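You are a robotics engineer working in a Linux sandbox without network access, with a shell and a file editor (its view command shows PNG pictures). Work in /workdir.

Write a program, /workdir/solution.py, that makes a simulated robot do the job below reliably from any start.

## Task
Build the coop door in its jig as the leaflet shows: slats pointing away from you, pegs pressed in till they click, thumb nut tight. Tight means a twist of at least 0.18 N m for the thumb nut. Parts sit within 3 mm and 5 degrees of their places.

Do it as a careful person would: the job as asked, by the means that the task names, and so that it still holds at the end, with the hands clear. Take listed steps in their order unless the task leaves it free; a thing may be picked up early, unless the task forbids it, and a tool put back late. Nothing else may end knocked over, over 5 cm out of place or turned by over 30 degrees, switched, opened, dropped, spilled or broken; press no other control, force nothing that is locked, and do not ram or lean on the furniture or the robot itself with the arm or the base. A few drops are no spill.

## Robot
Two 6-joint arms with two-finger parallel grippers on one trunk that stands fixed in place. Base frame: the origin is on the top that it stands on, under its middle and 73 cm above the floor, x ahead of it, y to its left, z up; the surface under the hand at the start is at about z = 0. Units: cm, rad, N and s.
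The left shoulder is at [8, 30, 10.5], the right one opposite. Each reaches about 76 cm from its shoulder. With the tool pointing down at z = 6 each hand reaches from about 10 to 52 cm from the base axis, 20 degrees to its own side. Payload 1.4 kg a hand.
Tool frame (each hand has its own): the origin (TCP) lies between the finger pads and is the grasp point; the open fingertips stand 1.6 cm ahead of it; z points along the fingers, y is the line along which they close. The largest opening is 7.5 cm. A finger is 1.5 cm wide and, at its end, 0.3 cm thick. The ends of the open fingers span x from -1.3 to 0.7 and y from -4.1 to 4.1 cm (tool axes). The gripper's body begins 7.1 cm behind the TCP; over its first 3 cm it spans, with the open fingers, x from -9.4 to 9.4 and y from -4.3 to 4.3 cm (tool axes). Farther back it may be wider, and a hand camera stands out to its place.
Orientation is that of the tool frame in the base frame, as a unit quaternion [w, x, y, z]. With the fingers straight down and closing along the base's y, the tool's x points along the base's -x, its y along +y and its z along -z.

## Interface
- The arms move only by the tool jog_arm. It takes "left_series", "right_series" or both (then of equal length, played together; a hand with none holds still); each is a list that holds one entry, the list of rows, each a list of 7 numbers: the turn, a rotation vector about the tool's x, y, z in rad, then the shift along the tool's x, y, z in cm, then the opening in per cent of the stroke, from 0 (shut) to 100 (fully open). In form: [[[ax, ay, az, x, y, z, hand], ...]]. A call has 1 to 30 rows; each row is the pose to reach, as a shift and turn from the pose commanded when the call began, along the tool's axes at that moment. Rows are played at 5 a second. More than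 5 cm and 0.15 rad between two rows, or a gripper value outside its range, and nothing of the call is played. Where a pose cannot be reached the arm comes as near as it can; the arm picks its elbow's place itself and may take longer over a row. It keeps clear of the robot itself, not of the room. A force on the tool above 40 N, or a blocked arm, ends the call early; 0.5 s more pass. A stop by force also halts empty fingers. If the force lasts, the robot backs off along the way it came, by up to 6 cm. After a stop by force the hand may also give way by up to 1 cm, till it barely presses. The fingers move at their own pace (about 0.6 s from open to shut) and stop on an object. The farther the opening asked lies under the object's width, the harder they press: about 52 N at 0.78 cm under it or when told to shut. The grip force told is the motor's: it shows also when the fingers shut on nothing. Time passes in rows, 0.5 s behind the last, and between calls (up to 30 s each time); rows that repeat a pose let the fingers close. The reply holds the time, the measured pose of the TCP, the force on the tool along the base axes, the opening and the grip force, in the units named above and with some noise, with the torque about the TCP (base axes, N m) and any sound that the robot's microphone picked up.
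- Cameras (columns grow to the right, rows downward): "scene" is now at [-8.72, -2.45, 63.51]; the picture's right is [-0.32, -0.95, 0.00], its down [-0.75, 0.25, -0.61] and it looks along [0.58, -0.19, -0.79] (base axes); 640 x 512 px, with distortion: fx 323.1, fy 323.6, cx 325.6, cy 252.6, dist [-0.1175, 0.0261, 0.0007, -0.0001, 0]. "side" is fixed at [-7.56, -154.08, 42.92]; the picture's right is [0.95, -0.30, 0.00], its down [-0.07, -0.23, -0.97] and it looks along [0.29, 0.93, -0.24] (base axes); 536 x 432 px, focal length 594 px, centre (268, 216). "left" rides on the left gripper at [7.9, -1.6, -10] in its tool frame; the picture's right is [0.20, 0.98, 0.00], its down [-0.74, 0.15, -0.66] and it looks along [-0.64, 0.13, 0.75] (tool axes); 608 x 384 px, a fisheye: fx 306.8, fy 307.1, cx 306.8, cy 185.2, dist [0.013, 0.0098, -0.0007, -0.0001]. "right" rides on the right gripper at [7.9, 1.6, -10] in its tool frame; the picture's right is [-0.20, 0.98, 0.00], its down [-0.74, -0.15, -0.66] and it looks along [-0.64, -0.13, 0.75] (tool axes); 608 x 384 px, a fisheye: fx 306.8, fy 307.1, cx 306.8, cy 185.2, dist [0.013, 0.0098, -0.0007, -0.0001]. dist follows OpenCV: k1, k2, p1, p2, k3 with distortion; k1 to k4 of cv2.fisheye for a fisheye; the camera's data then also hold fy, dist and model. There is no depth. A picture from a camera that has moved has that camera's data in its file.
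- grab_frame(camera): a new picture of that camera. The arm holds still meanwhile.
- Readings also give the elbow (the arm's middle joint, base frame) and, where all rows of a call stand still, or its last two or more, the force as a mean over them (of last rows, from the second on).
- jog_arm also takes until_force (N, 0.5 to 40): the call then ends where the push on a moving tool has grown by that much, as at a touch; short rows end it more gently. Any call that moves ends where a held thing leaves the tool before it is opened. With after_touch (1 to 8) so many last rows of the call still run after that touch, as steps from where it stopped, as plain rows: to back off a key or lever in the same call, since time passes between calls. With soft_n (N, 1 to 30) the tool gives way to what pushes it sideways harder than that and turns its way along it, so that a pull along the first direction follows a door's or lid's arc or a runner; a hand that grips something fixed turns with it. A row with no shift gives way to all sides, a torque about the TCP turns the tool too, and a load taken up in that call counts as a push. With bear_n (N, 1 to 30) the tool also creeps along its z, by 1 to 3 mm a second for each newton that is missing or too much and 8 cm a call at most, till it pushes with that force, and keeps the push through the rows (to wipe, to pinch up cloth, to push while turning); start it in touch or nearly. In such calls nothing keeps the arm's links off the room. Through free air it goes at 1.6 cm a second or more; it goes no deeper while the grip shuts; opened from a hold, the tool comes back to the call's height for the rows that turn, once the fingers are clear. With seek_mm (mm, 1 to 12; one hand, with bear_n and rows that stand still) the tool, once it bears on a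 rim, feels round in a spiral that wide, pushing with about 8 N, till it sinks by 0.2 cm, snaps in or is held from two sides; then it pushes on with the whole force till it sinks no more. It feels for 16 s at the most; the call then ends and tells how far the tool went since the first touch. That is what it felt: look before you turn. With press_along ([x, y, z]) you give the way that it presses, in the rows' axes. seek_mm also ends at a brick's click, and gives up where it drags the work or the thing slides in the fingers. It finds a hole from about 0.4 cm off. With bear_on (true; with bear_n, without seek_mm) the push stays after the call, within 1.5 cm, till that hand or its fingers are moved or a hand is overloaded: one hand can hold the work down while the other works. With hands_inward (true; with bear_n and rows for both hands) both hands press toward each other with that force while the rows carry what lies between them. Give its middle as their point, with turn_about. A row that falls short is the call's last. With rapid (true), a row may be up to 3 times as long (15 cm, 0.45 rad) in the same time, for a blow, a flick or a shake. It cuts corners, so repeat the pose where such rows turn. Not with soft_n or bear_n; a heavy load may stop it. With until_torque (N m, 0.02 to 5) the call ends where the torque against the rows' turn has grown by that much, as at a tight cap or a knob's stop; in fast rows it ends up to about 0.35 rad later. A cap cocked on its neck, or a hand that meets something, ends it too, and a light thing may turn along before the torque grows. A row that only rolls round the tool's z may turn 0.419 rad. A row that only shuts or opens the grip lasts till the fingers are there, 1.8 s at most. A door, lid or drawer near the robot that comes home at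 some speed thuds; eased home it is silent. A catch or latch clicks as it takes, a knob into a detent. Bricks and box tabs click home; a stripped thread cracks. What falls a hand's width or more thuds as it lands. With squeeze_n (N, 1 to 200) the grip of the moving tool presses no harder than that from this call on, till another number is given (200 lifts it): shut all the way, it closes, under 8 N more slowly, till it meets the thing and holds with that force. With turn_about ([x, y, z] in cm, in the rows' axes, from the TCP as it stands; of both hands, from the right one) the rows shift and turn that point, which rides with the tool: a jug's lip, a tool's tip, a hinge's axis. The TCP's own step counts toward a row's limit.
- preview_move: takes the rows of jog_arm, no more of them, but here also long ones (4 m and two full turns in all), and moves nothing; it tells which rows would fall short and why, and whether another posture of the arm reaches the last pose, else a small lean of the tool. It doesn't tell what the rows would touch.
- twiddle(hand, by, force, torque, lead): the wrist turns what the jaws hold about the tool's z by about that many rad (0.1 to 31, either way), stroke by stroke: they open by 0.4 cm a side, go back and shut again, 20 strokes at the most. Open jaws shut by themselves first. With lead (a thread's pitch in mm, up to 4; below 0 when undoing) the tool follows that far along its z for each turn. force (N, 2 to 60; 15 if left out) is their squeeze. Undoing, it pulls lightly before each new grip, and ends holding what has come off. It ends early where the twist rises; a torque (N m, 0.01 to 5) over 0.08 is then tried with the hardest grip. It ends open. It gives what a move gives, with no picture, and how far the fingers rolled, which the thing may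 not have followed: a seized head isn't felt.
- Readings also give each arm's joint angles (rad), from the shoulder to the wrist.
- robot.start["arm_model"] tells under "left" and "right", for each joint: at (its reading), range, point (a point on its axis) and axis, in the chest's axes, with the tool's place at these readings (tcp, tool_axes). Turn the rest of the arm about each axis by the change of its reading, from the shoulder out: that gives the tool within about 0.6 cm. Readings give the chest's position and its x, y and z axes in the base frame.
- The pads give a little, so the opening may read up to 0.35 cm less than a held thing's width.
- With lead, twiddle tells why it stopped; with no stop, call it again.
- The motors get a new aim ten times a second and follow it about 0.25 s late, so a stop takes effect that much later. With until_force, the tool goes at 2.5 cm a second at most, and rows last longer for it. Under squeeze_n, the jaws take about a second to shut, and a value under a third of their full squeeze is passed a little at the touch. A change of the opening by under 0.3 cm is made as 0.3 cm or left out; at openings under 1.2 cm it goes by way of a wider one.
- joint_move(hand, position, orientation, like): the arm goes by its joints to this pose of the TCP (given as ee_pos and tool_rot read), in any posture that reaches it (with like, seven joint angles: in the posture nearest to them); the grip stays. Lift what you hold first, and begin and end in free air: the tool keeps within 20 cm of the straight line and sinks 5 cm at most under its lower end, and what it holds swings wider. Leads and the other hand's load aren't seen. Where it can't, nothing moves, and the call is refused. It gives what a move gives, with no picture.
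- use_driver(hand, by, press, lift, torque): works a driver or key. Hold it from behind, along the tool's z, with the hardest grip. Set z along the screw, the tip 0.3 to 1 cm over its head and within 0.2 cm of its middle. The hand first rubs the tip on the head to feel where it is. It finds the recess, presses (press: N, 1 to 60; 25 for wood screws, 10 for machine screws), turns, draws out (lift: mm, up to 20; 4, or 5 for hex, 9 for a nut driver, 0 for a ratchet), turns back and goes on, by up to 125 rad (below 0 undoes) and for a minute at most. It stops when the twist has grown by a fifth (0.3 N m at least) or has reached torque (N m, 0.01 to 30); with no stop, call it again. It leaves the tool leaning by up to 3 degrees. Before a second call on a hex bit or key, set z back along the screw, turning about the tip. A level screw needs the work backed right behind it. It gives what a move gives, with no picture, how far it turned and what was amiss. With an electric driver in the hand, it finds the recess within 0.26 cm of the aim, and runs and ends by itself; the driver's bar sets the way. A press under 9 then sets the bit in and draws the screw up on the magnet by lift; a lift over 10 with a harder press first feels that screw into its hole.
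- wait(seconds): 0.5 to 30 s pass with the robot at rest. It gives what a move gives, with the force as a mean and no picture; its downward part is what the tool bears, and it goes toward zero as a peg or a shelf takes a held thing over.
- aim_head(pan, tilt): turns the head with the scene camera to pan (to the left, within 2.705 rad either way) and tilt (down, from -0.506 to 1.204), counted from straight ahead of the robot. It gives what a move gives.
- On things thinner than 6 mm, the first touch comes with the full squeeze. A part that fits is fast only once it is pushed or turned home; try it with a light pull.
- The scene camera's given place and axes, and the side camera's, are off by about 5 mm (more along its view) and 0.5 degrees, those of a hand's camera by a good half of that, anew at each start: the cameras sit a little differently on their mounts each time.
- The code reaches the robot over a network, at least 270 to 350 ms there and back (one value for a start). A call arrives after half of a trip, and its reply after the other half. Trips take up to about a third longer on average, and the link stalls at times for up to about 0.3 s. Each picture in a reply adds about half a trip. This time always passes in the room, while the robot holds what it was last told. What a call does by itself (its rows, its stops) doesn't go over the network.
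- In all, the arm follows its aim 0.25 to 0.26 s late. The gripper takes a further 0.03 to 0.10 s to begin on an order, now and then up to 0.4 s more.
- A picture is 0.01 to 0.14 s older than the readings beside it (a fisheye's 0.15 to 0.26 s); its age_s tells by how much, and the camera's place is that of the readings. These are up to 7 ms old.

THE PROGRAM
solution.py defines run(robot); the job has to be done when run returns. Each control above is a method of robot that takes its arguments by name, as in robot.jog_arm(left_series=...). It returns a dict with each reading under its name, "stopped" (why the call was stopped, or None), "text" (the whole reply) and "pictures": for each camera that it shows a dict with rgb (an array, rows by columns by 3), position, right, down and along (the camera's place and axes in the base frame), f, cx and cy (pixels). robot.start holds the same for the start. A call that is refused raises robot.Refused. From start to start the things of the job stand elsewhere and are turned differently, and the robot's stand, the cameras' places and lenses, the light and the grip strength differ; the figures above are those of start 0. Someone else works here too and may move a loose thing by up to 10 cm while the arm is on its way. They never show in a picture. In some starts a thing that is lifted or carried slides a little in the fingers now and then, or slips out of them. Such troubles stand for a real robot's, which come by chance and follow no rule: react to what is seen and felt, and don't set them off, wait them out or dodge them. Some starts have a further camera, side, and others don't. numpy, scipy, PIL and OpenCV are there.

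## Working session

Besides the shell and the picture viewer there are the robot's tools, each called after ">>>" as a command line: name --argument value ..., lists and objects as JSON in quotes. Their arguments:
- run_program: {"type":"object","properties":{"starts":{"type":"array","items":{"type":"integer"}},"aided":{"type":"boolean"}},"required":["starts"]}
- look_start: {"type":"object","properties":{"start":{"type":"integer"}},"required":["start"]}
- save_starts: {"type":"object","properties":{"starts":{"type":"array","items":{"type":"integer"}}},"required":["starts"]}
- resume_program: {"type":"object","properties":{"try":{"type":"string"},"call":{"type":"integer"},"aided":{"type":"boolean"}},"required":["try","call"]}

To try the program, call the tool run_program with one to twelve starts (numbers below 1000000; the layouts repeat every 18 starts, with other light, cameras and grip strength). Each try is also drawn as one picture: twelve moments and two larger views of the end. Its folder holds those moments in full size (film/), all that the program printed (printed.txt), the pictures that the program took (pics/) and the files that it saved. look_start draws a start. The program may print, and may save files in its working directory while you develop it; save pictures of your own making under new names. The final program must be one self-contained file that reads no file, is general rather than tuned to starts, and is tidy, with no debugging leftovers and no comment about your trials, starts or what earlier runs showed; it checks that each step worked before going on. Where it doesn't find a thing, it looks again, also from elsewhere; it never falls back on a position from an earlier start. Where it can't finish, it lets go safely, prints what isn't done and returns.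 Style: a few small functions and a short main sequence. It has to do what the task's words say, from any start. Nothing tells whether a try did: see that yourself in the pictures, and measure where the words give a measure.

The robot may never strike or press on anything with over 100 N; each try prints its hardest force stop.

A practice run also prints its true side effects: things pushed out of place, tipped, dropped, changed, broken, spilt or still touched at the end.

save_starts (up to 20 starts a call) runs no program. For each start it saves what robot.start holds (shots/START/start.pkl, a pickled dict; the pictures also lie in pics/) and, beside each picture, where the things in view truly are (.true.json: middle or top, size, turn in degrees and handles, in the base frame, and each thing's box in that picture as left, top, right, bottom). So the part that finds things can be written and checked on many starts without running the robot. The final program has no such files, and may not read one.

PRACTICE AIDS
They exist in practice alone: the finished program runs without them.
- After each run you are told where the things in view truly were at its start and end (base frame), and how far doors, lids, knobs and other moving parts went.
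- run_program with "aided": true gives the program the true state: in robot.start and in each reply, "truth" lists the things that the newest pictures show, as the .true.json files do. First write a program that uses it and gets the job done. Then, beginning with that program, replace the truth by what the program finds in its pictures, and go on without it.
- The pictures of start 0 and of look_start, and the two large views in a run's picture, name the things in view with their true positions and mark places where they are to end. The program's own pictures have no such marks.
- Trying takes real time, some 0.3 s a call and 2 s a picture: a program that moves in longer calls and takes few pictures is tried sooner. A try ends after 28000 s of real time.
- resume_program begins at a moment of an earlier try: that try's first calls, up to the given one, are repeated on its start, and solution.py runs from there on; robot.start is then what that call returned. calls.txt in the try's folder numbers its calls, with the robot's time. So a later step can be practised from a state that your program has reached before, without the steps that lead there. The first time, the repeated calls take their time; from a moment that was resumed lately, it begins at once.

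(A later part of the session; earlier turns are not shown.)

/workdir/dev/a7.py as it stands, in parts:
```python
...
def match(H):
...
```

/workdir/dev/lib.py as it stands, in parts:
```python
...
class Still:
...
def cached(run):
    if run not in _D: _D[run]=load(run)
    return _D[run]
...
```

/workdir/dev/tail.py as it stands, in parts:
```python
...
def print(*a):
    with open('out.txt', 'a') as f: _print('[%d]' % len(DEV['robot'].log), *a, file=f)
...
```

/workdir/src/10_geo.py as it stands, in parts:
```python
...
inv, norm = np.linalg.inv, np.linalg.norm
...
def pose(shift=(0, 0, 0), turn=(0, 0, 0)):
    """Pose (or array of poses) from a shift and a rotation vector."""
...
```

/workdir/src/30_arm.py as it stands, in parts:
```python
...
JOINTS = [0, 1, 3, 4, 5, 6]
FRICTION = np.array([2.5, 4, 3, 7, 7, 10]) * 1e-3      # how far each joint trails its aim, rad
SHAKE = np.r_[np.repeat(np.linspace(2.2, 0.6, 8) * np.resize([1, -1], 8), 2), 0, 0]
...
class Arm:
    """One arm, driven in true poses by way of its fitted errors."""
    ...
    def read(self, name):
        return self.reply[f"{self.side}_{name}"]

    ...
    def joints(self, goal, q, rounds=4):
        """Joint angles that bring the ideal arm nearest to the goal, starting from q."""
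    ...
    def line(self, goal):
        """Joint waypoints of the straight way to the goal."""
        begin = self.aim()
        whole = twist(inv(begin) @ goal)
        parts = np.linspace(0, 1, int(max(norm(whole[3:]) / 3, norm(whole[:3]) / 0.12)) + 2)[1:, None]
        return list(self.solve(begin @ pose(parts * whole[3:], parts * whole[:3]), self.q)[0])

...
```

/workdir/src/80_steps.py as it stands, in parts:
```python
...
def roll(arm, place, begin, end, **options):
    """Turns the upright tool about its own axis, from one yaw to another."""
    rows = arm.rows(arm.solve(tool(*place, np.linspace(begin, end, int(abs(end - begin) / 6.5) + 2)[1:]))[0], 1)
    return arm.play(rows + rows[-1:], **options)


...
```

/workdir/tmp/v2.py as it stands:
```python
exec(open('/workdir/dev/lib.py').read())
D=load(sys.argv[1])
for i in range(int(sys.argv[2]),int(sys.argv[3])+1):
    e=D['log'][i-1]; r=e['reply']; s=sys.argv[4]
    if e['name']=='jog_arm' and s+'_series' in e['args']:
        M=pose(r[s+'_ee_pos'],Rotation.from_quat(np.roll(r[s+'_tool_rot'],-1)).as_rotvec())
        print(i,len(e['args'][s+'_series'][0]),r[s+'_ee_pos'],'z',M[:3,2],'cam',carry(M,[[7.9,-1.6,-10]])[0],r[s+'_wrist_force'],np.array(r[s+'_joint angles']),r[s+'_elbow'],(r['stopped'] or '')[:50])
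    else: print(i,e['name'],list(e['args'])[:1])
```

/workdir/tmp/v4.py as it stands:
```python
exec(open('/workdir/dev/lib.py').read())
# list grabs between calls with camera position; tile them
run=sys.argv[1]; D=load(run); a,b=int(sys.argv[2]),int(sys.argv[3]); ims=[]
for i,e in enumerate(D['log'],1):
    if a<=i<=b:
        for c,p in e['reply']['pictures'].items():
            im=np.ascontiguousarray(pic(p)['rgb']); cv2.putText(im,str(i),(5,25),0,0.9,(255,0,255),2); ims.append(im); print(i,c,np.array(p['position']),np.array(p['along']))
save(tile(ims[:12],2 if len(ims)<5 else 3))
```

View /workdir/tmp/a.png

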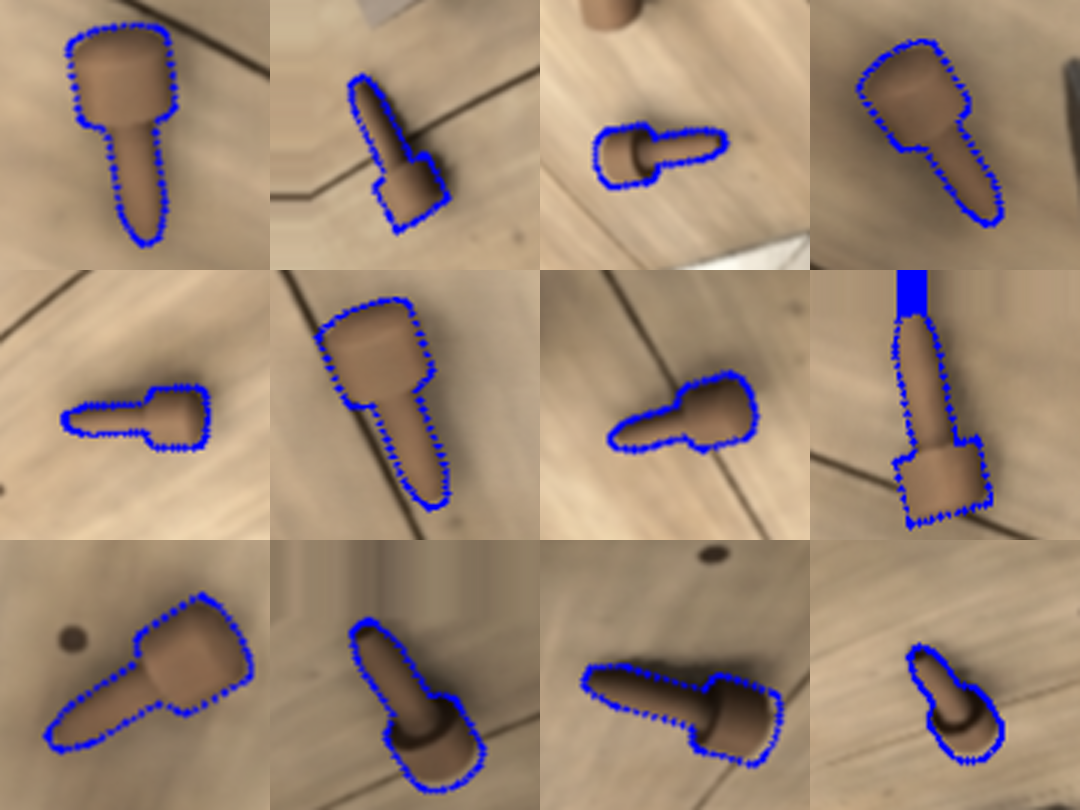

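```bash
cd /workdir; cat > tmp/s1.py <<'EOF'
import sys,re
# compact peg summary of a run
for run in sys.argv[1:]:
    print('==',run); line=''
    on=False
    for l in open(f'/workdir/runs/{run}/out.txt'):
        m=re.match(r'\[(\d+)\]\s+(.*)',l)
        if not m: continue
        c,t=m.groups()
        if t.startswith('STEP'):
            if line: print(line[:700])
            on='peg' in t; line=(c+' '+t[5:]+':') if on else ''
        elif on:
            v=[float(x) for x in re.findall(r'-?\d+\.\d*',t)]
            if t.startswith('take'): line+=' T(%.0f,%.0f,z%.1f)'%(v[0],v[1],v[5])
            elif t.startswith('hold'): line+=' H(%.2f,%.2f)'%(v[1],v[7])
            elif t.startswith('hole'): line+=' o(%.2f,%.2f)'%(v[0],v[1]) if v else ' oNone'
            elif t.startswith('glide'): line+=' g%.2f'%v[2]
            elif t.startswith('press'): line+=(' p%.1f:%.2f/%.0f'%(v[0],v[3],v[6]) if v[0]==0 or 'snap' in t or v[0]>2 else '')+('*' if 'snap' in t else '')
            elif t.startswith('LOST'): line+=' LOST'+t.split()[-1][:-2]
            elif t.startswith('TROUBLE'): line+=' TROUBLE'
    if line: print(line[:700])
EOF
python3 tmp/s1.py 018_start5 018_start7 018_start9; for s in 1 7 9; do sed -n '/STEP turn button/,$p' runs/018_start$s/out.txt | grep -v "stroke\|strip\|tight" | cut -c1-150| tail -32; grep "tight" runs/018_start$s/out.txt | awk '{printf "%s/%s ",$4,$5}'; echo;  grep "strip" runs/018_start$s/out.txt | awk '{printf "%s/%s/%s%s ",$4,$5,$6,$7}'; echo; done
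```

```text
== 018_start5
388 peg 1: T(58,-39,z0.2) H(0.56,0.33) o(0.05,0.02) g0.19 g0.49 p0.0:0.67/12 p0.9:-0.11/11* p1.2:-0.25/17*
417 peg 2: LOSTfetch T(48,-56,z-0.2) LOSTfetch T(13,-59,z0.1) H(0.28,-0.03) o(0.14,0.05) g-0.12 g0.02 p0.0:0.60/12 p0.9:-0.20/15* p1.2:-0.29/19*
583 peg 3: T(8,-44,z-0.0) T(6,-55,z0.1) H(0.58,-0.10) o(0.14,0.01) g0.10 g0.17 p0.0:0.39/10 p0.6:-0.08/11* p0.9:-0.17/11*
659 peg 4: T(11,-53,z-0.1) LOSTfetch LOSTfetch T(12,-51,z-0.1) H(0.56,-0.07) o(0.15,-0.08) g0.06 g0.35 p0.0:0.78/12 p1.2:-0.15/12* p1.5:-0.29/18*
812 peg 5: T(30,-70,z-0.1) T(24,-69,z-0.0) T(31,-44,z0.1) H(0.53,-0.10) o(-0.00,-0.10) g0.02 g0.37 p0.0:0.29/12 p0.3:-0.00/12* p0.6:-0.13/20*
892 peg 6: T(24,-69,z0.3) H(0.43,-0.13) o(-0.02,0.04) g-0.03 g0.45 p0.0:0.61/25 T(28,-21,z-0.1) g0.36 p0.0:0.48/18 T(28,-21,z-0.1) g0.44 p0.0:0.57/17 p0.6:-0.15/17* p0.9:-0.29/21*
955 peg 7: LOSTfetch LOSTfetch T(16,-65,z-0.1) H(0.76,-0.07) o(0.07,-0.01) g0.04 g0.08 p0.0:0.44/12 p0.6:-0.07/12* p0.9:-0.17/21*
1180 peg 8: T(19,-51,z0.0) H(0.17,0.01) o(0.13,-0.01) g0.03 g0.08 p0.0:0.41/11 p0.6:-0.12/17* p0.9:-0.17/21*
== 018_start7
260 peg 1: T(51,-59,z0.0) LOSTfetch T(44,-44,z0.0) H(0.74,-0.10) o(0.19,-0.10) g-0.08 g0.16 p0.0:0.52/13 p0.9:-0.24/14* p1.2:-0.31/19*
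344 peg 2: T(43,-69,z0.1) T(37,-60,z0.1) H(0.71,-0.13) o(0.18,-0.14) g-0.01 g0.32 p0.0:0.58/10 p0.9:-0.19/11* p1.2:-0.32/18*
426 peg 3: T(37,-74,z0.2) LOSTfetch T(16,-55,z-0.1) H(0.50,-0.07) o(0.03,-0.02) g0.44 g-0.05 g0.12 g0.51 p0.0:0.77/14 p2.1:-0.20/31 T(48,-17,z-0.1) g0.47 p0.0:0.65/12 p1.2:-0.30/14* p1.5:-0.35/19*
563 peg 4: LOSTfetch T(13,-69,z-0.0) H(0.67,-0.06) o(0.09,0.02) g0.01 g0.51 p0.0:0.62/13 p1.2:-0.26/13* p1.5:-0.32/18*
652 peg 5: T(6,-54,z0.0) T(6,-55,z-0.1) H(0.59,-0.10) o(0.09,-0.19) g-0.06 g-0.03 p0.0:0.27/11 p0.6:-0.14/17* p0.9:-0.40/23*
694 peg 6: T(40,-57,z-0.0) LOSTfetch T(40,-46,z-0.0) H(0.32,-0.08) o(0.03,0.04) g0.58 g0.01 g0.57 g0.03 g0.09 g0.15 p0.0:0.38/11 p0.6:-0.15/17* p0.9:-0.31/21*
811 peg 7: LOSTfetch LOSTfetch LOSTfetch LOSTfetch LOSTfetch LOSTfetch TROUBLE
1477 peg 8: LOSTfetch LOSTfetch LOSTfetch LOSTfetch LOSTfetch LOSTfetch TROUBLE
== 018_start9
317 peg 1: T(13,-55,z-0.1) H(0.53,-0.16) o(0.03,0.05) g0.08 g0.18 p0.0:0.67/10 p1.2:-0.17/13* p1.5:-0.32/18*
344 peg 2: T(13,-61,z0.0) H(0.89,-0.06) o(0.15,-0.10) g0.21 g0.24 p0.0:0.50/12 p0.9:-0.26/12* p1.2:-0.35/18*
376 peg 3: T(41,-50,z-0.0) T(37,-44,z-0.1) H(0.61,-0.15) o(0.03,0.05) g0.21 g0.51 p0.0:0.59/13 p1.2:-0.33/17* p1.5:-0.41/19*
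419 peg 4: T(37,-51,z0.2) T(36,-51,z-0.1) H(0.56,-0.09) o(-0.08,-0.04) g0.08 g0.58 p0.0:0.65/12 p1.5:-0.38/18* p1.8:-0.43/18*
460 peg 5: T(43,-57,z-0.1) T(39,-54,z0.1) T(39,-53,z0.1) H(0.20,-0.09) o(-0.00,-0.02) g0.08 g0.40 p0.0:0.39/12 p0.6:-0.20/12* p0.9:-0.26/21*
510 peg 6: T(20,-69,z-0.2) T(17,-69,z-0.0) H(0.44,0.04) o(-0.04,-0.01) g0.05 g0.52 p0.0:0.61/22 p0.6:-0.20/17* p0.9:-0.37/22*
548 peg 7: T(35,-72,z0.0) T(36,-60,z0.1) H(0.56,-0.01) o(-0.07,0.09) g0.09 g0.21 p0.0:0.43/12 p0.6:-0.11/10* p0.9:-0.26/19*
584 peg 8: T(41,-75,z0.6) LOSTpick T(42,-80,z0.2) T(37,-60,z0.0) H(0.41,0.09) o(-0.05,0.00) g0.12 g0.29 p0.0:0.45/11 p0.6:-0.19/11* p0.9:-0.25/19*
[1608] STEP turn button
[1614]    take turn button [ 18.13 -55.05   0.  ] 86 off [-0.04 -0.09  0.03] width 1.89
[1618]    hold turn button shown 0.51 agreed 0.87 [ 0.   -1.4  -0.1  -0.17 -0.01 -0.03]
[1621]    glide [-0.36  0.05  0.5 ] [-0.11  0.15 -0.05] F [2.1, -0.7, 15.7] [0.05, 0.07, 0.02] 1.89
[1622]    glide [ 0.2   0.04 -0.  ] [-0.01  0.84  0.05] F [-4.6, 0.3, -2.2] [0.02, -0.1, 0.03] 1.89
[1625]    glide [-0.33  0.01  0.51] [-0.   -0.18 -0.17] F [-4.1, 0.9, 12.9] [0.0, -0.03, -0.04] 1.89
[1626]    glide [-0.   -0.   -0.07] [-0.    0.15 -0.06] F [-4.5, 0.3, -2.7] [-0.03, 0.01, -0.05] 1.89
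[1628]    glide [-0.06 -0.01  0.02] [ 0.02 -0.08  0.05] F [0.0, -1.0, -0.3] [0.03, 0.0, -0.01] 1.89
[1629]    glide [-0.11 -0.01 -0.  ] [-0.1  -0.31 -0.05] F [3.6, -0.1, 2.2] [0.0, 0.0, -0.03] 1.89
[1630]    glide [-0.21  0.05  0.18] [-0.2   0.02  0.18] F [4.1, -1.1, 8.2] [0.03, 0.19, 0.0] 1.89
[1634]    inspect turn button shown 1.00 agreed 0.94 [ 0.    0.    0.04  0.01 -0.01  0.  ]
[1635] turn button [('utton', [36.9, -33.0, 5.4], -90.0, 0)]
[1635] STEP thumb nut
[1642]    take thumb nut [  6.86 -54.85   0.  ] -22 off [-0.01  0.04  0.06] width 2.5
[1646]    hold thumb nut shown 0.48 agreed 0.10 [-0.   -0.   -0.    0.04  0.03 -0.01]
[1649]    glide [-0.23 -0.05  0.56] [ 0.03  0.09 -0.06] F [-4.0, 1.0, 7.2] [-0.05, -0.03, -0.02] 2.5
[1650]    glide [ 0.18 -0.02 -0.  ] [ 0.2  -0.32 -0.07] F [-6.2, 0.8, -1.8] [0.0, -0.04, -0.02] 2.5
[1653]    glide [-0.26 -0.05  0.53] [ 0.03  0.08 -0.18] F [-3.1, 0.7, 10.1] [-0.02, -0.03, 0.01] 2.5
[1654]    glide [ 0.06 -0.05 -0.01] [ 0.12 -0.12 -0.18] F [-2.7, 1.3, -2.1] [-0.01, -0.04, 0.03] 2.5
[1656]    glide [-0.07 -0.07  0.04] [-0.02  0.19 -0.06] F [3.6, -0.1, 0.5] [-0.01, 0.09, -0.01] 2.5
[1657]    glide [-0.09 -0.09  0.19] [-0.07  0.3  -0.06] F [-8.8, 2.0, -2.0] [0.0, -0.25, -0.03] 2.5
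[1726]   [1726] jog_arm stopped: stopped in row 16 (right hand): the torque grew by the amount asked; the commanded pose is now the measured one
[1742]    inspect turn button shown 1.00 agreed 0.69 [ 0.    0.   -0.02 -0.   -0.12  0.  ]
[1743] thumb nut [('utton', [37.0, -33.0, 5.4], -90.0, 0), ('b nut', [37.0, -33.0, 6.8], 42.0, 0)]
[1746] width 0.0
-2.2/-0.08 -3.5/0.09 -5.8/0.11 -8.1/0.14 -10.5/0.14 -12.7/0.25 -15.2/0.20 -17.6/0.27 -20.0/0.27 -22.2/0.26 -24.5/0.27 -26.9/0.35 
75.3/0.05/0.0snap 70.2/0.07/0.0snap 65.3/0.02/0.0snap 60.3/0.0/0.0snap 55.2/0.02/0.0snap 50.2/0.04/0.0snap 45.1/0.02/0.0snap 40.1/0.05/0.0snap 35.5/0.05/0.0snap 30.3/0.06/0.0snap 25.4/0.03/0.0snap 20.4/0.03/0.0snap 15.4/0.05/0.0snap 10.4/0.05/0.0snap 5.5/0.02/0.0snap 0.6/0.04/0.0snap -4.6/0.02/0.0snap -9.6/-0.02/0.0snap -14.5/0.03/0.0snap -19.6/0.0/0.0snap -24.5/0.03/0.0snap -29.5/0.01/0.0snap -34.6/0.06/0.0snap -39.4/0.02/0.0snap -44.3/0.02/0.0snap -49.5/0.03/0.0snap -54.5/0.04/0.0snap -59.4/0.02/0.0snap -64.3/0.06/0.0snap -69.6/0.02/0.0snap -74.5/0.02/0.0snap -79.3/0.03/0.0snap -84.4/0.05/0.0snap 
[2182]    glide [ 0.1  -0.04  0.12] [ 0.44 -0.17 -0.32] F [-1.0, 1.7, 0.9] [-0.07, 0.02, 0.0] 1.88
[2186]    inspect turn button shown 1.00 agreed 0.98 [ 0.    0.   -0.62  0.03 -0.11  0.  ]
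[2187] turn button [('utton', [36.9, -33.1, 5.4], -90.0, 0)]
[2187] STEP thumb nut
[2195]    take thumb nut [ 43.12 -55.66   0.  ] 5 off [-0.04 -0.02 -0.01] width 2.52
[2199]    hold thumb nut shown 0.50 agreed 0.16 [-0.   -0.    0.   -0.06 -0.01 -0.02]
[2201]    glide [-0.23  0.05  0.54] [ 0.13  0.06 -0.01] F [4.8, -0.4, 13.9] [0.03, -0.02, 0.0] 2.52
[2202]    glide [ 0.09 -0.01  0.03] [ 0.64 -0.14 -0.01] F [-3.5, 0.6, -1.7] [-0.01, -0.04, 0.02] 2.52
[2205]    glide [-0.15  0.    0.53] [-0.06 -0.11 -0.01] F [1.8, -0.3, 10.1] [0.01, -0.06, 0.0] 2.52
[2206]    glide [ 0.21 -0.01 -0.04] [ 0.45 -0.31 -0.01] F [-5.4, 0.9, -1.6] [0.01, -0.06, 0.02] 2.52
[2209]    glide [-0.29  0.    0.49] [-0.06 -0.11 -0.12] F [-3.3, 0.6, 10.0] [0.02, -0.07, -0.02] 2.52
[2210]    glide [-0.04 -0.05  0.03] [ 0.04 -0.15 -0.12] F [-5.2, 1.4, -2.5] [0.0, -0.06, 0.01] 2.52
[2212]    glide [-0.32  0.05  0.49] [-0.16 -0.06 -0.01] F [3.3, -0.2, 15.8] [0.08, -0.05, 0.02] 2.52
[2213]    glide [-0.02  0.02 -0.14] [ 0.05 -0.14 -0.01] F [-3.9, 0.7, -2.4] [0.0, -0.05, -0.01] 2.52
[2215]    glide [-0.23  0.09  0.51] [-0.07 -0.12  0.22] F [-3.9, -0.3, 7.7] [0.07, -0.07, 0.02] 2.52
[2216]    glide [ 0.01 -0.01 -0.01] [ 0.04 -0.16  0.11] F [-4.1, 0.1, -2.2] [0.01, -0.08, 0.02] 2.52
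[2218]    glide [-0.29  0.04  0.52] [-0.05 -0.1  -0.01] F [-0.2, -0.6, 10.9] [0.03, -0.08, 0.02] 2.52
[2219]    glide [0.08 0.04 0.07] [ 0.25 -0.22 -0.01] F [-4.3, -0.1, -3.6] [0.01, -0.04, -0.01] 2.52
[2222]    glide [-0.24 -0.05  0.48] [ 0.25 -0.24 -0.35] F [4.9, 0.4, 14.2] [-0.02, -0.01, -0.03] 2.52
[2223]    glide [0.03 0.03 0.06] [ 0.45 -0.32 -0.12] F [-5.3, 0.4, -2.5] [-0.01, -0.03, -0.03] 2.52
[2226]    glide [-0.3   0.07  0.49] [ 0.04 -0.15 -0.12] F [3.3, -0.1, 16.9] [0.09, -0.06, -0.02] 2.52
[2227]    glide [-0.    0.06 -0.06] [ 0.14 -0.19 -0.12] F [-4.8, 0.8, -2.4] [0.01, -0.03, 0.03] 2.52
[2229]    glide [-0.36  0.07  0.5 ] [-0.12  0.03 -0.01] F [-3.2, 0.0, 9.9] [0.05, -0.1, 0.08] 2.52
[2230]    glide [-0.05  0.03 -0.13] [-0.11 -0.22 -0.01] F [-3.8, 1.2, -1.2] [-0.02, -0.04, 0.02] 2.52
[2233]    glide [-0.19  0.01  0.5 ] [ 0.15 -0.19 -0.01] F [-2.9, 0.3, 9.0] [-0.01, -0.08, -0.02] 2.52
[2234]    glide [ 0.08 -0.07  0.06] [ 0.5  -0.2  -0.12] F [-4.6, 0.3, -2.6] [0.01, -0.03, -0.03] 2.52
[2237]    glide [-0.15  0.03 -0.  ] [-0.28  0.22 -0.12] F [-3.8, 1.6, -0.1] [-0.02, -0.05, -0.01] 2.52
[2238]    glide [-0.13  0.03  0.14] [-0.14  0.29 -0.13] F [-6.3, 1.9, -0.1] [-0.11, -0.21, -0.06] 2.52
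[2304]   [2304] jog_arm stopped: stopped in row 15 (right hand): the torque grew by the amount asked; the commanded pose is now the measured one
[2321]    inspect turn button shown 1.00 agreed 0.66 [ 0.    0.   -0.66  0.02 -0.11  0.  ]
[2322] thumb nut [('utton', [37.0, -33.1, 5.4], -90.0, 0), ('b nut', [37.1, -33.1, 6.8], 85.0, 0)]
[2325] width 0.0
-0.8/-0.04 -2.6/0.08 -4.9/0.08 -7.5/0.11 -9.6/0.16 -12.1/0.21 -14.4/0.20 -16.8/0.20 -19.1/0.21 -21.8/0.22 -24.0/0.25 -26.3/0.26 -28.6/0.31 
75.1/0.08/0.0snap 70.1/0.01/0.0snap 65.1/0.09/0.0snap 60.0/0.05/0.0snap 55.1/0.06/0.0snap 50.1/0.04/0.0snap 45.2/0.04/0.0snap 40.1/0.08/0.0snap 35.1/0.06/0.0snap 30.2/0.06/0.0snap 25.3/0.04/0.0snap 20.1/0.01/0.0snap 15.3/0.04/0.0snap 10.3/0.02/0.0snap 5.3/-0.01/0.0snap 0.3/0.04/0.0snap -4.4/-0.01/0.0snap -9.6/0.0/0.0snap -14.6/0.0/0.0snap -19.5/-0.03/0.0snap -24.4/0.05/0.0snap -29.5/0.04/0.0snap -34.4/0.01/0.0snap -39.4/0.05/0.0snap -44.6/0.02/0.0snap -49.5/-0.02/0.0snap -54.5/0.02/0.0snap -59.4/0.03/0.0snap -64.6/0.01/0.0snap -69.5/0.0/0.0snap -74.3/-0.02/0.0snap -79.2/0.02/0.0snap -84.4/0.01/0.0snap 
[640] STEP turn button
[650]    take turn button [ 49.6  -62.68   0.  ] 159 off [-0.02  0.14 -0.03] width 1.87
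[662]    take turn button [ 41.1  -54.74   0.  ] 55 off [-0.11  0.   -0.07] width 1.9
[665]    hold turn button shown 0.48 agreed 1.00 [-0.    0.24  0.1   0.12 -0.01 -0.01]
[668]    glide [-0.3   0.05  0.41] [-0.14  0.32  0.06] F [2.9, 0.1, 13.0] [0.06, 0.02, 0.03] 1.9
[669]    glide [0.09 0.02 0.05] [-0.13 -0.48 -0.05] F [-3.2, 0.7, -1.9] [0.03, -0.08, 0.0] 1.9
[671]    glide [-0.29  0.05  0.4 ] [-0.14  0.2   0.06] F [-0.2, -0.6, 11.9] [0.01, 0.05, 0.02] 1.9
[672]    glide [ 0.12 -0.01 -0.02] [-0.24 -0.37 -0.06] F [-5.1, 0.0, -2.1] [-0.03, -0.07, 0.02] 1.9
[675]    glide [-0.05  0.01 -0.1 ] [-0.02  0.32 -0.05] F [-0.7, 1.2, -1.9] [0.02, -0.03, -0.01] 1.9
[676]    glide [-0.1  -0.02 -0.08] [-0.13  0.21 -0.06] F [1.8, 0.0, 0.1] [0.0, 0.01, 0.0] 1.9
[677]    glide [-0.11  0.02  0.05] [-0.02  0.1   0.07] F [-3.6, 0.5, 0.9] [0.02, -0.02, 0.05] 1.9
[681]    inspect turn button shown 1.00 agreed 0.15 [0.   0.   0.09 0.17 0.04 0.  ]
[682] turn button [('utton', [36.9, -33.0, 5.4], 90.0, 0)]
[682] STEP thumb nut
[688]    take thumb nut [ 40.46 -42.93   0.  ] 14 off [-0.03 -0.06 -0.02] width 2.52
[692]    hold thumb nut shown 0.47 agreed 0.47 [-0.    0.    0.    0.06  0.04 -0.01]
[695]    glide [-0.18  0.01  0.49] [-0.12 -0.3  -0.05] F [-2.3, 0.3, 9.1] [0.0, -0.07, -0.02] 2.52
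[696]    glide [ 0.11  0.04 -0.02] [ 0.01 -0.61 -0.05] F [-3.8, 0.5, -1.9] [-0.04, -0.01, -0.02] 2.52
[699]    glide [-0.23 -0.02  0.48] [-0.05 -0.15  0.06] F [-1.6, 0.1, 10.9] [0.01, -0.09, -0.05] 2.52
[700]    glide [ 0.09  0.02 -0.03] [ 0.03 -0.36  0.18] F [-4.7, -0.4, -1.9] [-0.03, -0.02, 0.03] 2.52
[703]    glide [-0.14 -0.01 -0.16] [-0.04  0.1  -0.05] F [1.6, -1.3, -1.2] [0.02, 0.02, 0.04] 2.52
[704]    glide [-0.15  0.01  0.11] [-0.08  0.2  -0.28] F [-5.5, -0.5, -0.6] [0.03, -0.01, 0.0] 2.52
[768]   [768] jog_arm stopped: stopped in row 18 (right hand): the torque grew by the amount asked; the commanded pose is now the measured one
[784]    inspect turn button shown 1.00 agreed 0.02 [ 0.    0.   -2.44  0.15 -0.62  0.  ]
[785] thumb nut [('utton', [37.0, -33.0, 5.4], 90.0, 0), ('b nut', [37.0, -33.1, 6.8], 115.0, 0)]
[788] width 0.0
-18.7/0.00 -20.3/0.08 -22.6/0.08 -24.9/0.08 -27.4/0.12 -29.8/0.13 -32.2/0.17 -34.6/0.17 -36.9/0.23 -39.4/0.25 -41.7/0.29 -43.9/0.27 
75.2/0.0/0.0snap 70.2/0.0/0.0snap 65.4/0.06/0.0snap 60.2/0.0/0.0snap 55.3/0.04/0.0snap 50.0/0.0/0.0snap 45.2/-0.01/0.0snap 40.2/0.05/0.0snap 35.1/-0.02/0.0snap 30.2/0.02/0.0snap 25.4/0.03/0.0snap 20.4/0.01/0.0snap 15.5/0.0/0.0snap 10.5/0.0/0.0snap 5.6/-0.01/0.0snap 0.6/-0.02/0.0snap -4.4/0.03/0.0snap -9.5/-0.02/0.0snap -14.5/0.03/0.0snap -19.4/-0.02/0.0snap -24.4/-0.04/0.0snap -29.3/-0.03/0.0snap -34.5/0.04/0.0snap -39.5/0.0/0.0snap -44.2/0.08/0.0snap -49.2/0.04/0.0snap -54.3/0.04/0.0snap -59.2/0.0/0.0snap -64.2/0.0/0.0snap -69.2/0.02/0.0snap -74.1/0.05/0.0snap -79.2/0.03/0.0snap -84.3/-0.02/0.0snap 
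```

```bash
cd /workdir; python3 tmp/v2.py 018_start9 776 790 right | cut -c1-170; grep "stroke" runs/018_start9/out.txt | cut -c1-120 | tail -5;  grep "tight" runs/018_start9/out.txt | cut -c1-120 | tail -3; python3 tmp/v4.py 018_start9 783 786
```

```text
776 19 [37.09, -33.26, 8.8] z [ 0.02 -0.01 -1.  ] cam [ 29.41 -30.12  18.61] [0.1, -0.3, -0.7] [-0.16  0.29  0.    1.63  1.19  1.57  0.43] [15.5, -31.5, 35.8] 
777 19 [37.08, -33.27, 8.81] z [ 0.02 -0.01 -1.  ] cam [ 29.52 -29.81  18.6 ] [0.9, -0.9, 0.6] [-0.17  0.29  0.    1.64  1.19  1.57  0.47] [15.29, -31.6, 35.8] 
778 19 [37.06, -33.27, 8.81] z [ 0.02 -0.01 -1.  ] cam [ 29.68 -29.49  18.62] [3.6, -1.3, 1.0] [-0.17  0.28  0.    1.64  1.19  1.57  0.51] [15.2, -31.61, 35.81] 
779 19 [37.06, -33.27, 8.8] z [ 0.03 -0.01 -1.  ] cam [ 29.8  -29.17  18.57] [5.2, -1.0, 2.5] [-0.17  0.28  0.    1.65  1.19  1.58  0.54] [15.09, -31.6, 35.89] 
780 19 [37.04, -33.23, 8.78] z [ 0.03 -0.01 -1.  ] cam [ 29.92 -28.86  18.54] [5.2, -2.4, 3.4] [-0.18  0.27  0.    1.66  1.18  1.58  0.58] [14.9, -31.59, 35.88] 
781 5 [37.07, -33.23, 8.77] z [ 0.03 -0.01 -1.  ] cam [ 29.95 -28.86  18.53] [0.2, -1.0, 0.2] [-0.18  0.27  0.    1.66  1.18  1.58  0.58] [14.9, -31.59, 35.88] 
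782 5 [37.16, -33.24, 12.15] z [ 0.02 -0.01 -1.  ] cam [ 30.26 -28.64  21.96] [-0.1, 0.9, -2.7] [-0.18  0.27  0.    1.53  1.32  1.58  0.61] [14.9, -31.59, 35.88] 
783 20 [38.94, -36.47, 10.72] z [ 0.02 -0.01 -1.  ] cam [ 33.14 -30.51  20.51] [4.8, -1.4, 2.3] [-0.28  0.34  0.    1.49  1.29  1.58  0.73] [16.48, -32.99, 35.41] 
784 grab_frame ['camera']
785 grab_frame ['camera']
786 29 [37.15, -32.9, 12.45] z [ 0.03 -0.   -1.  ] cam [ 37.02 -40.93  22.48] [-2.8, -0.5, -1.2] [ 0.05  0.15  0.    1.67  1.29  1.57 -1.35] [11.88, -29.71, 36.59] 
787 22 [36.6, -32.99, 9.24] z [ 0.01 -0.01 -1.  ] cam [ 36.69 -40.94  19.33] [-4.4, 1.1, 5.3] [ 0.05  0.16  0.    1.79  1.19  1.58 -1.35] [12.09, -29.72, 36.6] 
788 5 [36.91, -33.07, 9.24] z [ 0.02 -0.01 -1.  ] cam [ 36.91 -40.98  19.36] [-0.6, 0.5, 6.3] [ 0.05  0.16  0.    1.79  1.18  1.59 -1.35] [12.09, -29.72, 36.6] 
789 19 [36.87, -33.08, 9.17] z [ 0.02 -0.01 -1.  ] cam [ 36.32 -41.01  19.26] [-1.4, 1.8, 13.8] [ 0.04  0.17  0.    1.77  1.18  1.58 -1.28] [12.59, -29.7, 36.49] 
790 19 [36.83, -33.11, 9.17] z [ 0.02 -0.01 -1.  ] cam [ 35.54 -40.99  19.23] [1.1, 2.9, 14.9] [ 0.04  0.18  0.    1.76  1.18  1.58 -1.2 ] [12.82, -29.71, 36.5] 
[742]    stroke [-0.01 -0.02  0.02] [2.0, -2.0, 7.3] [-0.06, -0.33, 0.1] 2.5
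[747]    stroke [-0.03 -0.13 -0.11] [5.0, -2.0, 3.8] [-0.08, -0.02, 0.08] 2.5
[752]    stroke [-0.02 -0.15 -0.05] [4.9, -1.1, 3.0] [-0.03, 0.01, 0.07] 2.5
[757]    stroke [-0.02 -0.04 -0.06] [5.4, -2.0, -0.7] [0.2, -0.14, 0.05] 2.5
[762]    stroke [-0.   -0.13 -0.03] [3.2, -2.0, 0.1] [0.03, -0.43, 0.09] 2.5
[778]    tight -43.1 -39.4 0.25 [3.6, -1.3, 1.0] 2.5 snap
[779]    tight -45.6 -41.7 0.29 [5.2, -1.0, 2.5] 2.5 snap
[780]    tight -48.1 -43.9 0.27 [5.2, -2.4, 3.4] 2.5 snap
784 right [ 35.83 -28.79  20.68] [ 0.25 -0.63 -0.74]
785 right [ 35.83 -28.79  20.68] [ 0.25 -0.63 -0.74]
```

View /workdir/tmp/a.png

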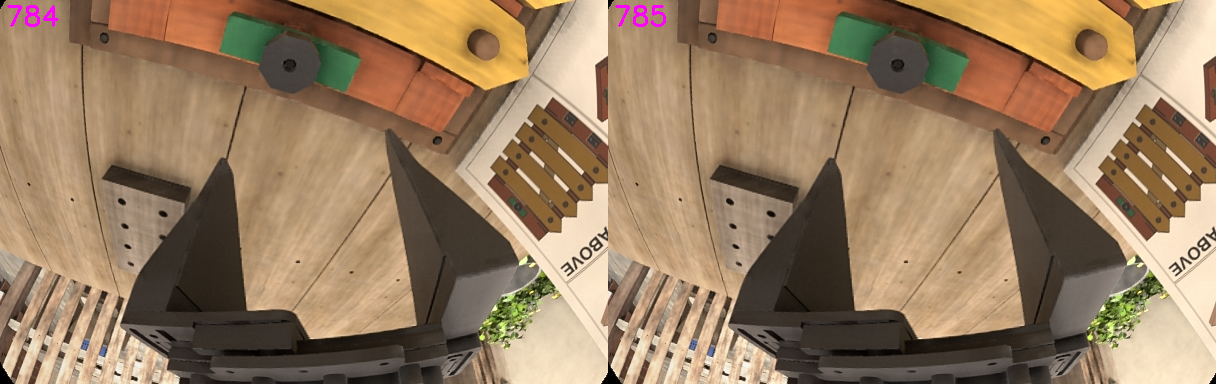

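```bash
cd /workdir; cat > tmp/i2.py <<'EOF'
exec(open('/workdir/dev/lib.py').read())
def rd(r,s='right'): return pose(r[s+'_ee_pos'],Rotation.from_quat(np.roll(r[s+'_tool_rot'],-1)).as_rotvec())
def kindof(e,arm,q0,M0):
    rows=np.array(e['args']['right_series'][0]); Ms=M0@pose(rows[:,3:6],rows[:,:3]); qs=arm.joints(Ms,q0,10)
    if len(rows)>=18:
        a=np.abs(qs[-18]-qs[-1])/FRICTION/2.2; b=np.abs(qs[-16]-qs[-1])/FRICTION/SHAKE[2]
        if np.ptp(a)<0.1 and a.mean()>0.2: return round(a.mean(),1),qs
    return 0,qs
for run in sys.argv[1:]:
    D=cached(run); arm=Arm(Still(D['start']),'right'); L=[(i,e) for i,e in enumerate(D['log'],1) if e['name']=='jog_arm' and 'right_series' in e['args']]
    prev=None; data=[]
    for (i0,e0),(i1,e1) in zip(L,L[1:]):
        q0=np.array(e0['reply']['right_joint angles'])[JOINTS]; M0=rd(e0['reply']); q0=arm.joints(M0,q0)
        k,qs=kindof(e1,arm,q0,M0)
        q1=arm.joints(rd(e1['reply']),np.array(e1['reply']['right_joint angles'])[JOINTS])
        if prev==1.0 and not e1['reply']['stopped'] and norm((qs[-1]-q0))<0.3 and norm(qs[-1]-q0)>0.01:
            data.append([i1,k,*(qs[-1]-q0),*(qs[-1]-q1),e1['reply']['right_wrist_force'][2]])
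        prev=k
    data=np.array(data); print(run)
    for k in (0,0.5,0.6,1.0):
        d=data[(data[:,1]==k)&(np.abs(data[:,-1])<3.5)]
        if len(d)<3: continue
        out=[]
        for j in range(6):
            m=np.abs(d[:,2+j])>0.012; v=(d[m,8+j]*np.sign(d[m,2+j]))*1e3
            out.append('%4.1f±%3.1f(%2d)'%(np.median(v),np.std(v),m.sum()) if m.sum()>2 else '     -      ')
        print('  shake',k,len(d),*out)
EOF
python3 tmp/i2.py 018_start1 018_start5 018_start7 018_start9
```

```text
018_start1
  shake 0 4      -        2.7±3.8( 4) -6.9±2.6( 4)  1.1±9.2( 4)      -            -      
  shake 0.5 40      -       -0.2±2.8(33)  1.9±4.2(40) 18.0±8.6(40)      -            -      
  shake 0.6 6  2.4±3.3( 4) -2.3±3.1( 6) -0.6±4.1( 4)      -            -        0.2±4.8( 4)
  shake 1.0 22      -            -        0.6±6.7( 4)      -            -            -      
018_start5
  shake 0.5 9      -       -2.7±2.1( 6)  0.5±3.4( 9)  2.0±2.4( 9)      -            -      
  shake 0.6 15  1.8±1.4(13)  0.9±2.1(15)  1.6±1.0( 4)  8.6±3.3(11)      -        4.8±3.8(13)
  shake 1.0 6      -            -       -4.1±5.5( 3)      -            -            -      
018_start7
  shake 0 3  4.4±1.7( 3)  3.1±1.5( 3)  1.0±0.9( 3)  8.3±2.0( 3)      -       12.9±3.5( 3)
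  shake 0.5 8      -            -        0.2±4.3( 8)  0.3±3.7( 8)      -            -      
  shake 0.6 7  0.9±3.5( 5)  1.9±2.4( 7)  0.4±1.6( 5)      -            -        2.3±4.2( 6)
  shake 1.0 6      -            -            -            -            -            -      
018_start9
  shake 0.5 10      -        0.8±2.4( 5)  2.3±5.4(10)  1.9±4.0(10)      -            -      
  shake 0.6 7  1.0±1.9( 5)  0.6±1.3( 7)  2.2±4.0( 4) 11.3±1.2( 3)      -        0.9±5.8( 5)
  shake 1.0 8  0.7±2.1( 3)  1.2±3.1( 3) -1.2±5.3( 4) -1.5±4.9( 5)      -        2.4±0.1( 3)
```

```bash
cd /workdir; sed -n '/STEP peg 8/,/hole/p' runs/018_start9/out.txt | cut -c1-150; python3 tmp/v2.py 018_start9 585 600 right | cut -c1-170;  python3 tmp/v4.py 018_start9 585 612
```

```text
[584] STEP peg 8
[592]    take peg [ 40.88 -74.83   0.  ] -156 off [ 0.36 -0.19  0.55] width 0.0
[594]    LOST ['    held = pick(bench, thing, plan)', '  File "solution.py", line 1082, in pick']
[610]    take peg [ 41.75 -79.56   0.  ] 152 off [ 0.07 -0.07  0.16] width 1.43
[621]    take peg [ 37.24 -60.03   0.  ] 46 off [0.11 0.06 0.02] width 1.43
[625]    hold peg shown 0.39 agreed 0.41 [ 0.   -0.    0.    0.    0.    0.09]
[625]    hole [-0.05  0.   -0.  ]
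585 30 [46.78, -47.97, 9.48] z [ 0.18  0.05 -0.98] cam [ 43.09 -40.68  19.39] [-7.6, 5.2, -3.3] [-0.55  0.67  0.    1.07  1.27  1.43  0.99] [21.67, -39.6, 31.21] 
586 30 [36.37, -75.81, 5.63] z [ 0.26 -0.04 -0.97] cam [ 41.43 -73.66  17.24] [-0.2, -0.7, -1.2] [-1.12  0.99  0.    0.71  1.29  1.36  2.02] [16.51, -51.59, 25.01] 
587 1 [36.41, -75.89, 5.73] z [ 0.26 -0.04 -0.97] cam [ 41.45 -73.7   17.34] [-0.9, 1.9, -1.7] [-1.12  0.99  0.    0.7   1.29  1.36  2.02] [16.51, -51.69, 24.99] 
588 grab_frame ['camera']
589 11 [42.55, -74.63, 6.41] z [ 0.15 -0.34 -0.93] cam [ 47.64 -66.64  15.08] [7.2, -9.4, 1.6] [-0.94  0.92  0.    0.8   1.06  1.65  1.76] [19.59, -48.48, 26.49] 
590 22 [42.46, -74.94, 3.17] z [ 0.15 -0.35 -0.92] cam [ 47.51 -66.77  11.69] [5.4, -6.5, 0.5] [-0.94  0.91  0.    0.95  0.9   1.66  1.75] [19.49, -48.42, 26.71] 
591 19 [42.73, -75.13, 3.4] z [ 0.15 -0.36 -0.92] cam [ 47.74 -66.88  11.87] [-1.9, 4.0, 0.1] [-0.94  0.91  0.    0.95  0.89  1.66  1.75] [19.49, -48.42, 26.71] 
592 5 [42.88, -75.11, 3.58] z [ 0.16 -0.36 -0.92] cam [ 47.8  -66.85  12.1 ] [-1.8, 0.9, 1.1] [-0.94  0.91  0.    0.94  0.89  1.66  1.75] [19.6, -48.4, 26.71] 
593 5 [42.63, -74.79, 3.0] z [ 0.15 -0.35 -0.92] cam [ 47.64 -66.65  11.58] [5.5, -7.3, 2.6] [-0.94  0.91  0.    0.96  0.89  1.66  1.75] [19.5, -48.39, 26.81] 
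594 5 [42.69, -74.9, 6.65] z [ 0.16 -0.36 -0.92] cam [ 47.69 -66.68  15.16] [-6.7, 9.3, -1.9] [-0.94  0.9   0.    0.83  1.02  1.66  1.75] [19.52, -48.32, 26.81] 
595 23 [36.45, -75.69, 5.81] z [ 0.26 -0.05 -0.97] cam [ 41.51 -73.41  17.39] [-4.9, 10.4, -1.8] [-1.12  0.97  0.    0.74  1.27  1.36  2.02] [16.4, -51.39, 25.5] 
596 grab_frame ['camera']
597 21 [16.2, -66.24, 35.84] z [ 0.26 -0.9  -0.35] cam [ 11.39 -54.99  31.92] [1.1, -2.3, 3.3] [-1.3  -0.28  0.    1.57  0.64  1.56  0.01] [4.62, -24.89, 35.9] 
598 aim_head ['pan']
599 grab_frame ['camera']
600 30 [30.81, -35.41, 14.53] z [ 0.02 -0.   -1.  ] cam [ 22.55 -35.4   24.37] [4.4, 0.6, 2.4] [-0.21  0.08  0.    1.66  1.38  1.57 -0.02] [9.98, -30.89, 36.8] 
588 right [ 41.41 -76.9   17.64] [-0.43  0.09 -0.9 ]
596 right [ 41.45 -76.6   17.71] [-0.43  0.08 -0.9 ]
599 scene [-8.58 -1.89 63.47] [ 0.59 -0.15 -0.8 ]
602 right [ 23.21 -32.16  24.51] [ 0.62 -0.26 -0.74]
605 right [ 32.89 -70.57  10.52] [ 0.66 -0.74 -0.13]
607 right [ 41.43 -67.13  11.01] [ 0.05 -0.99 -0.11]
```

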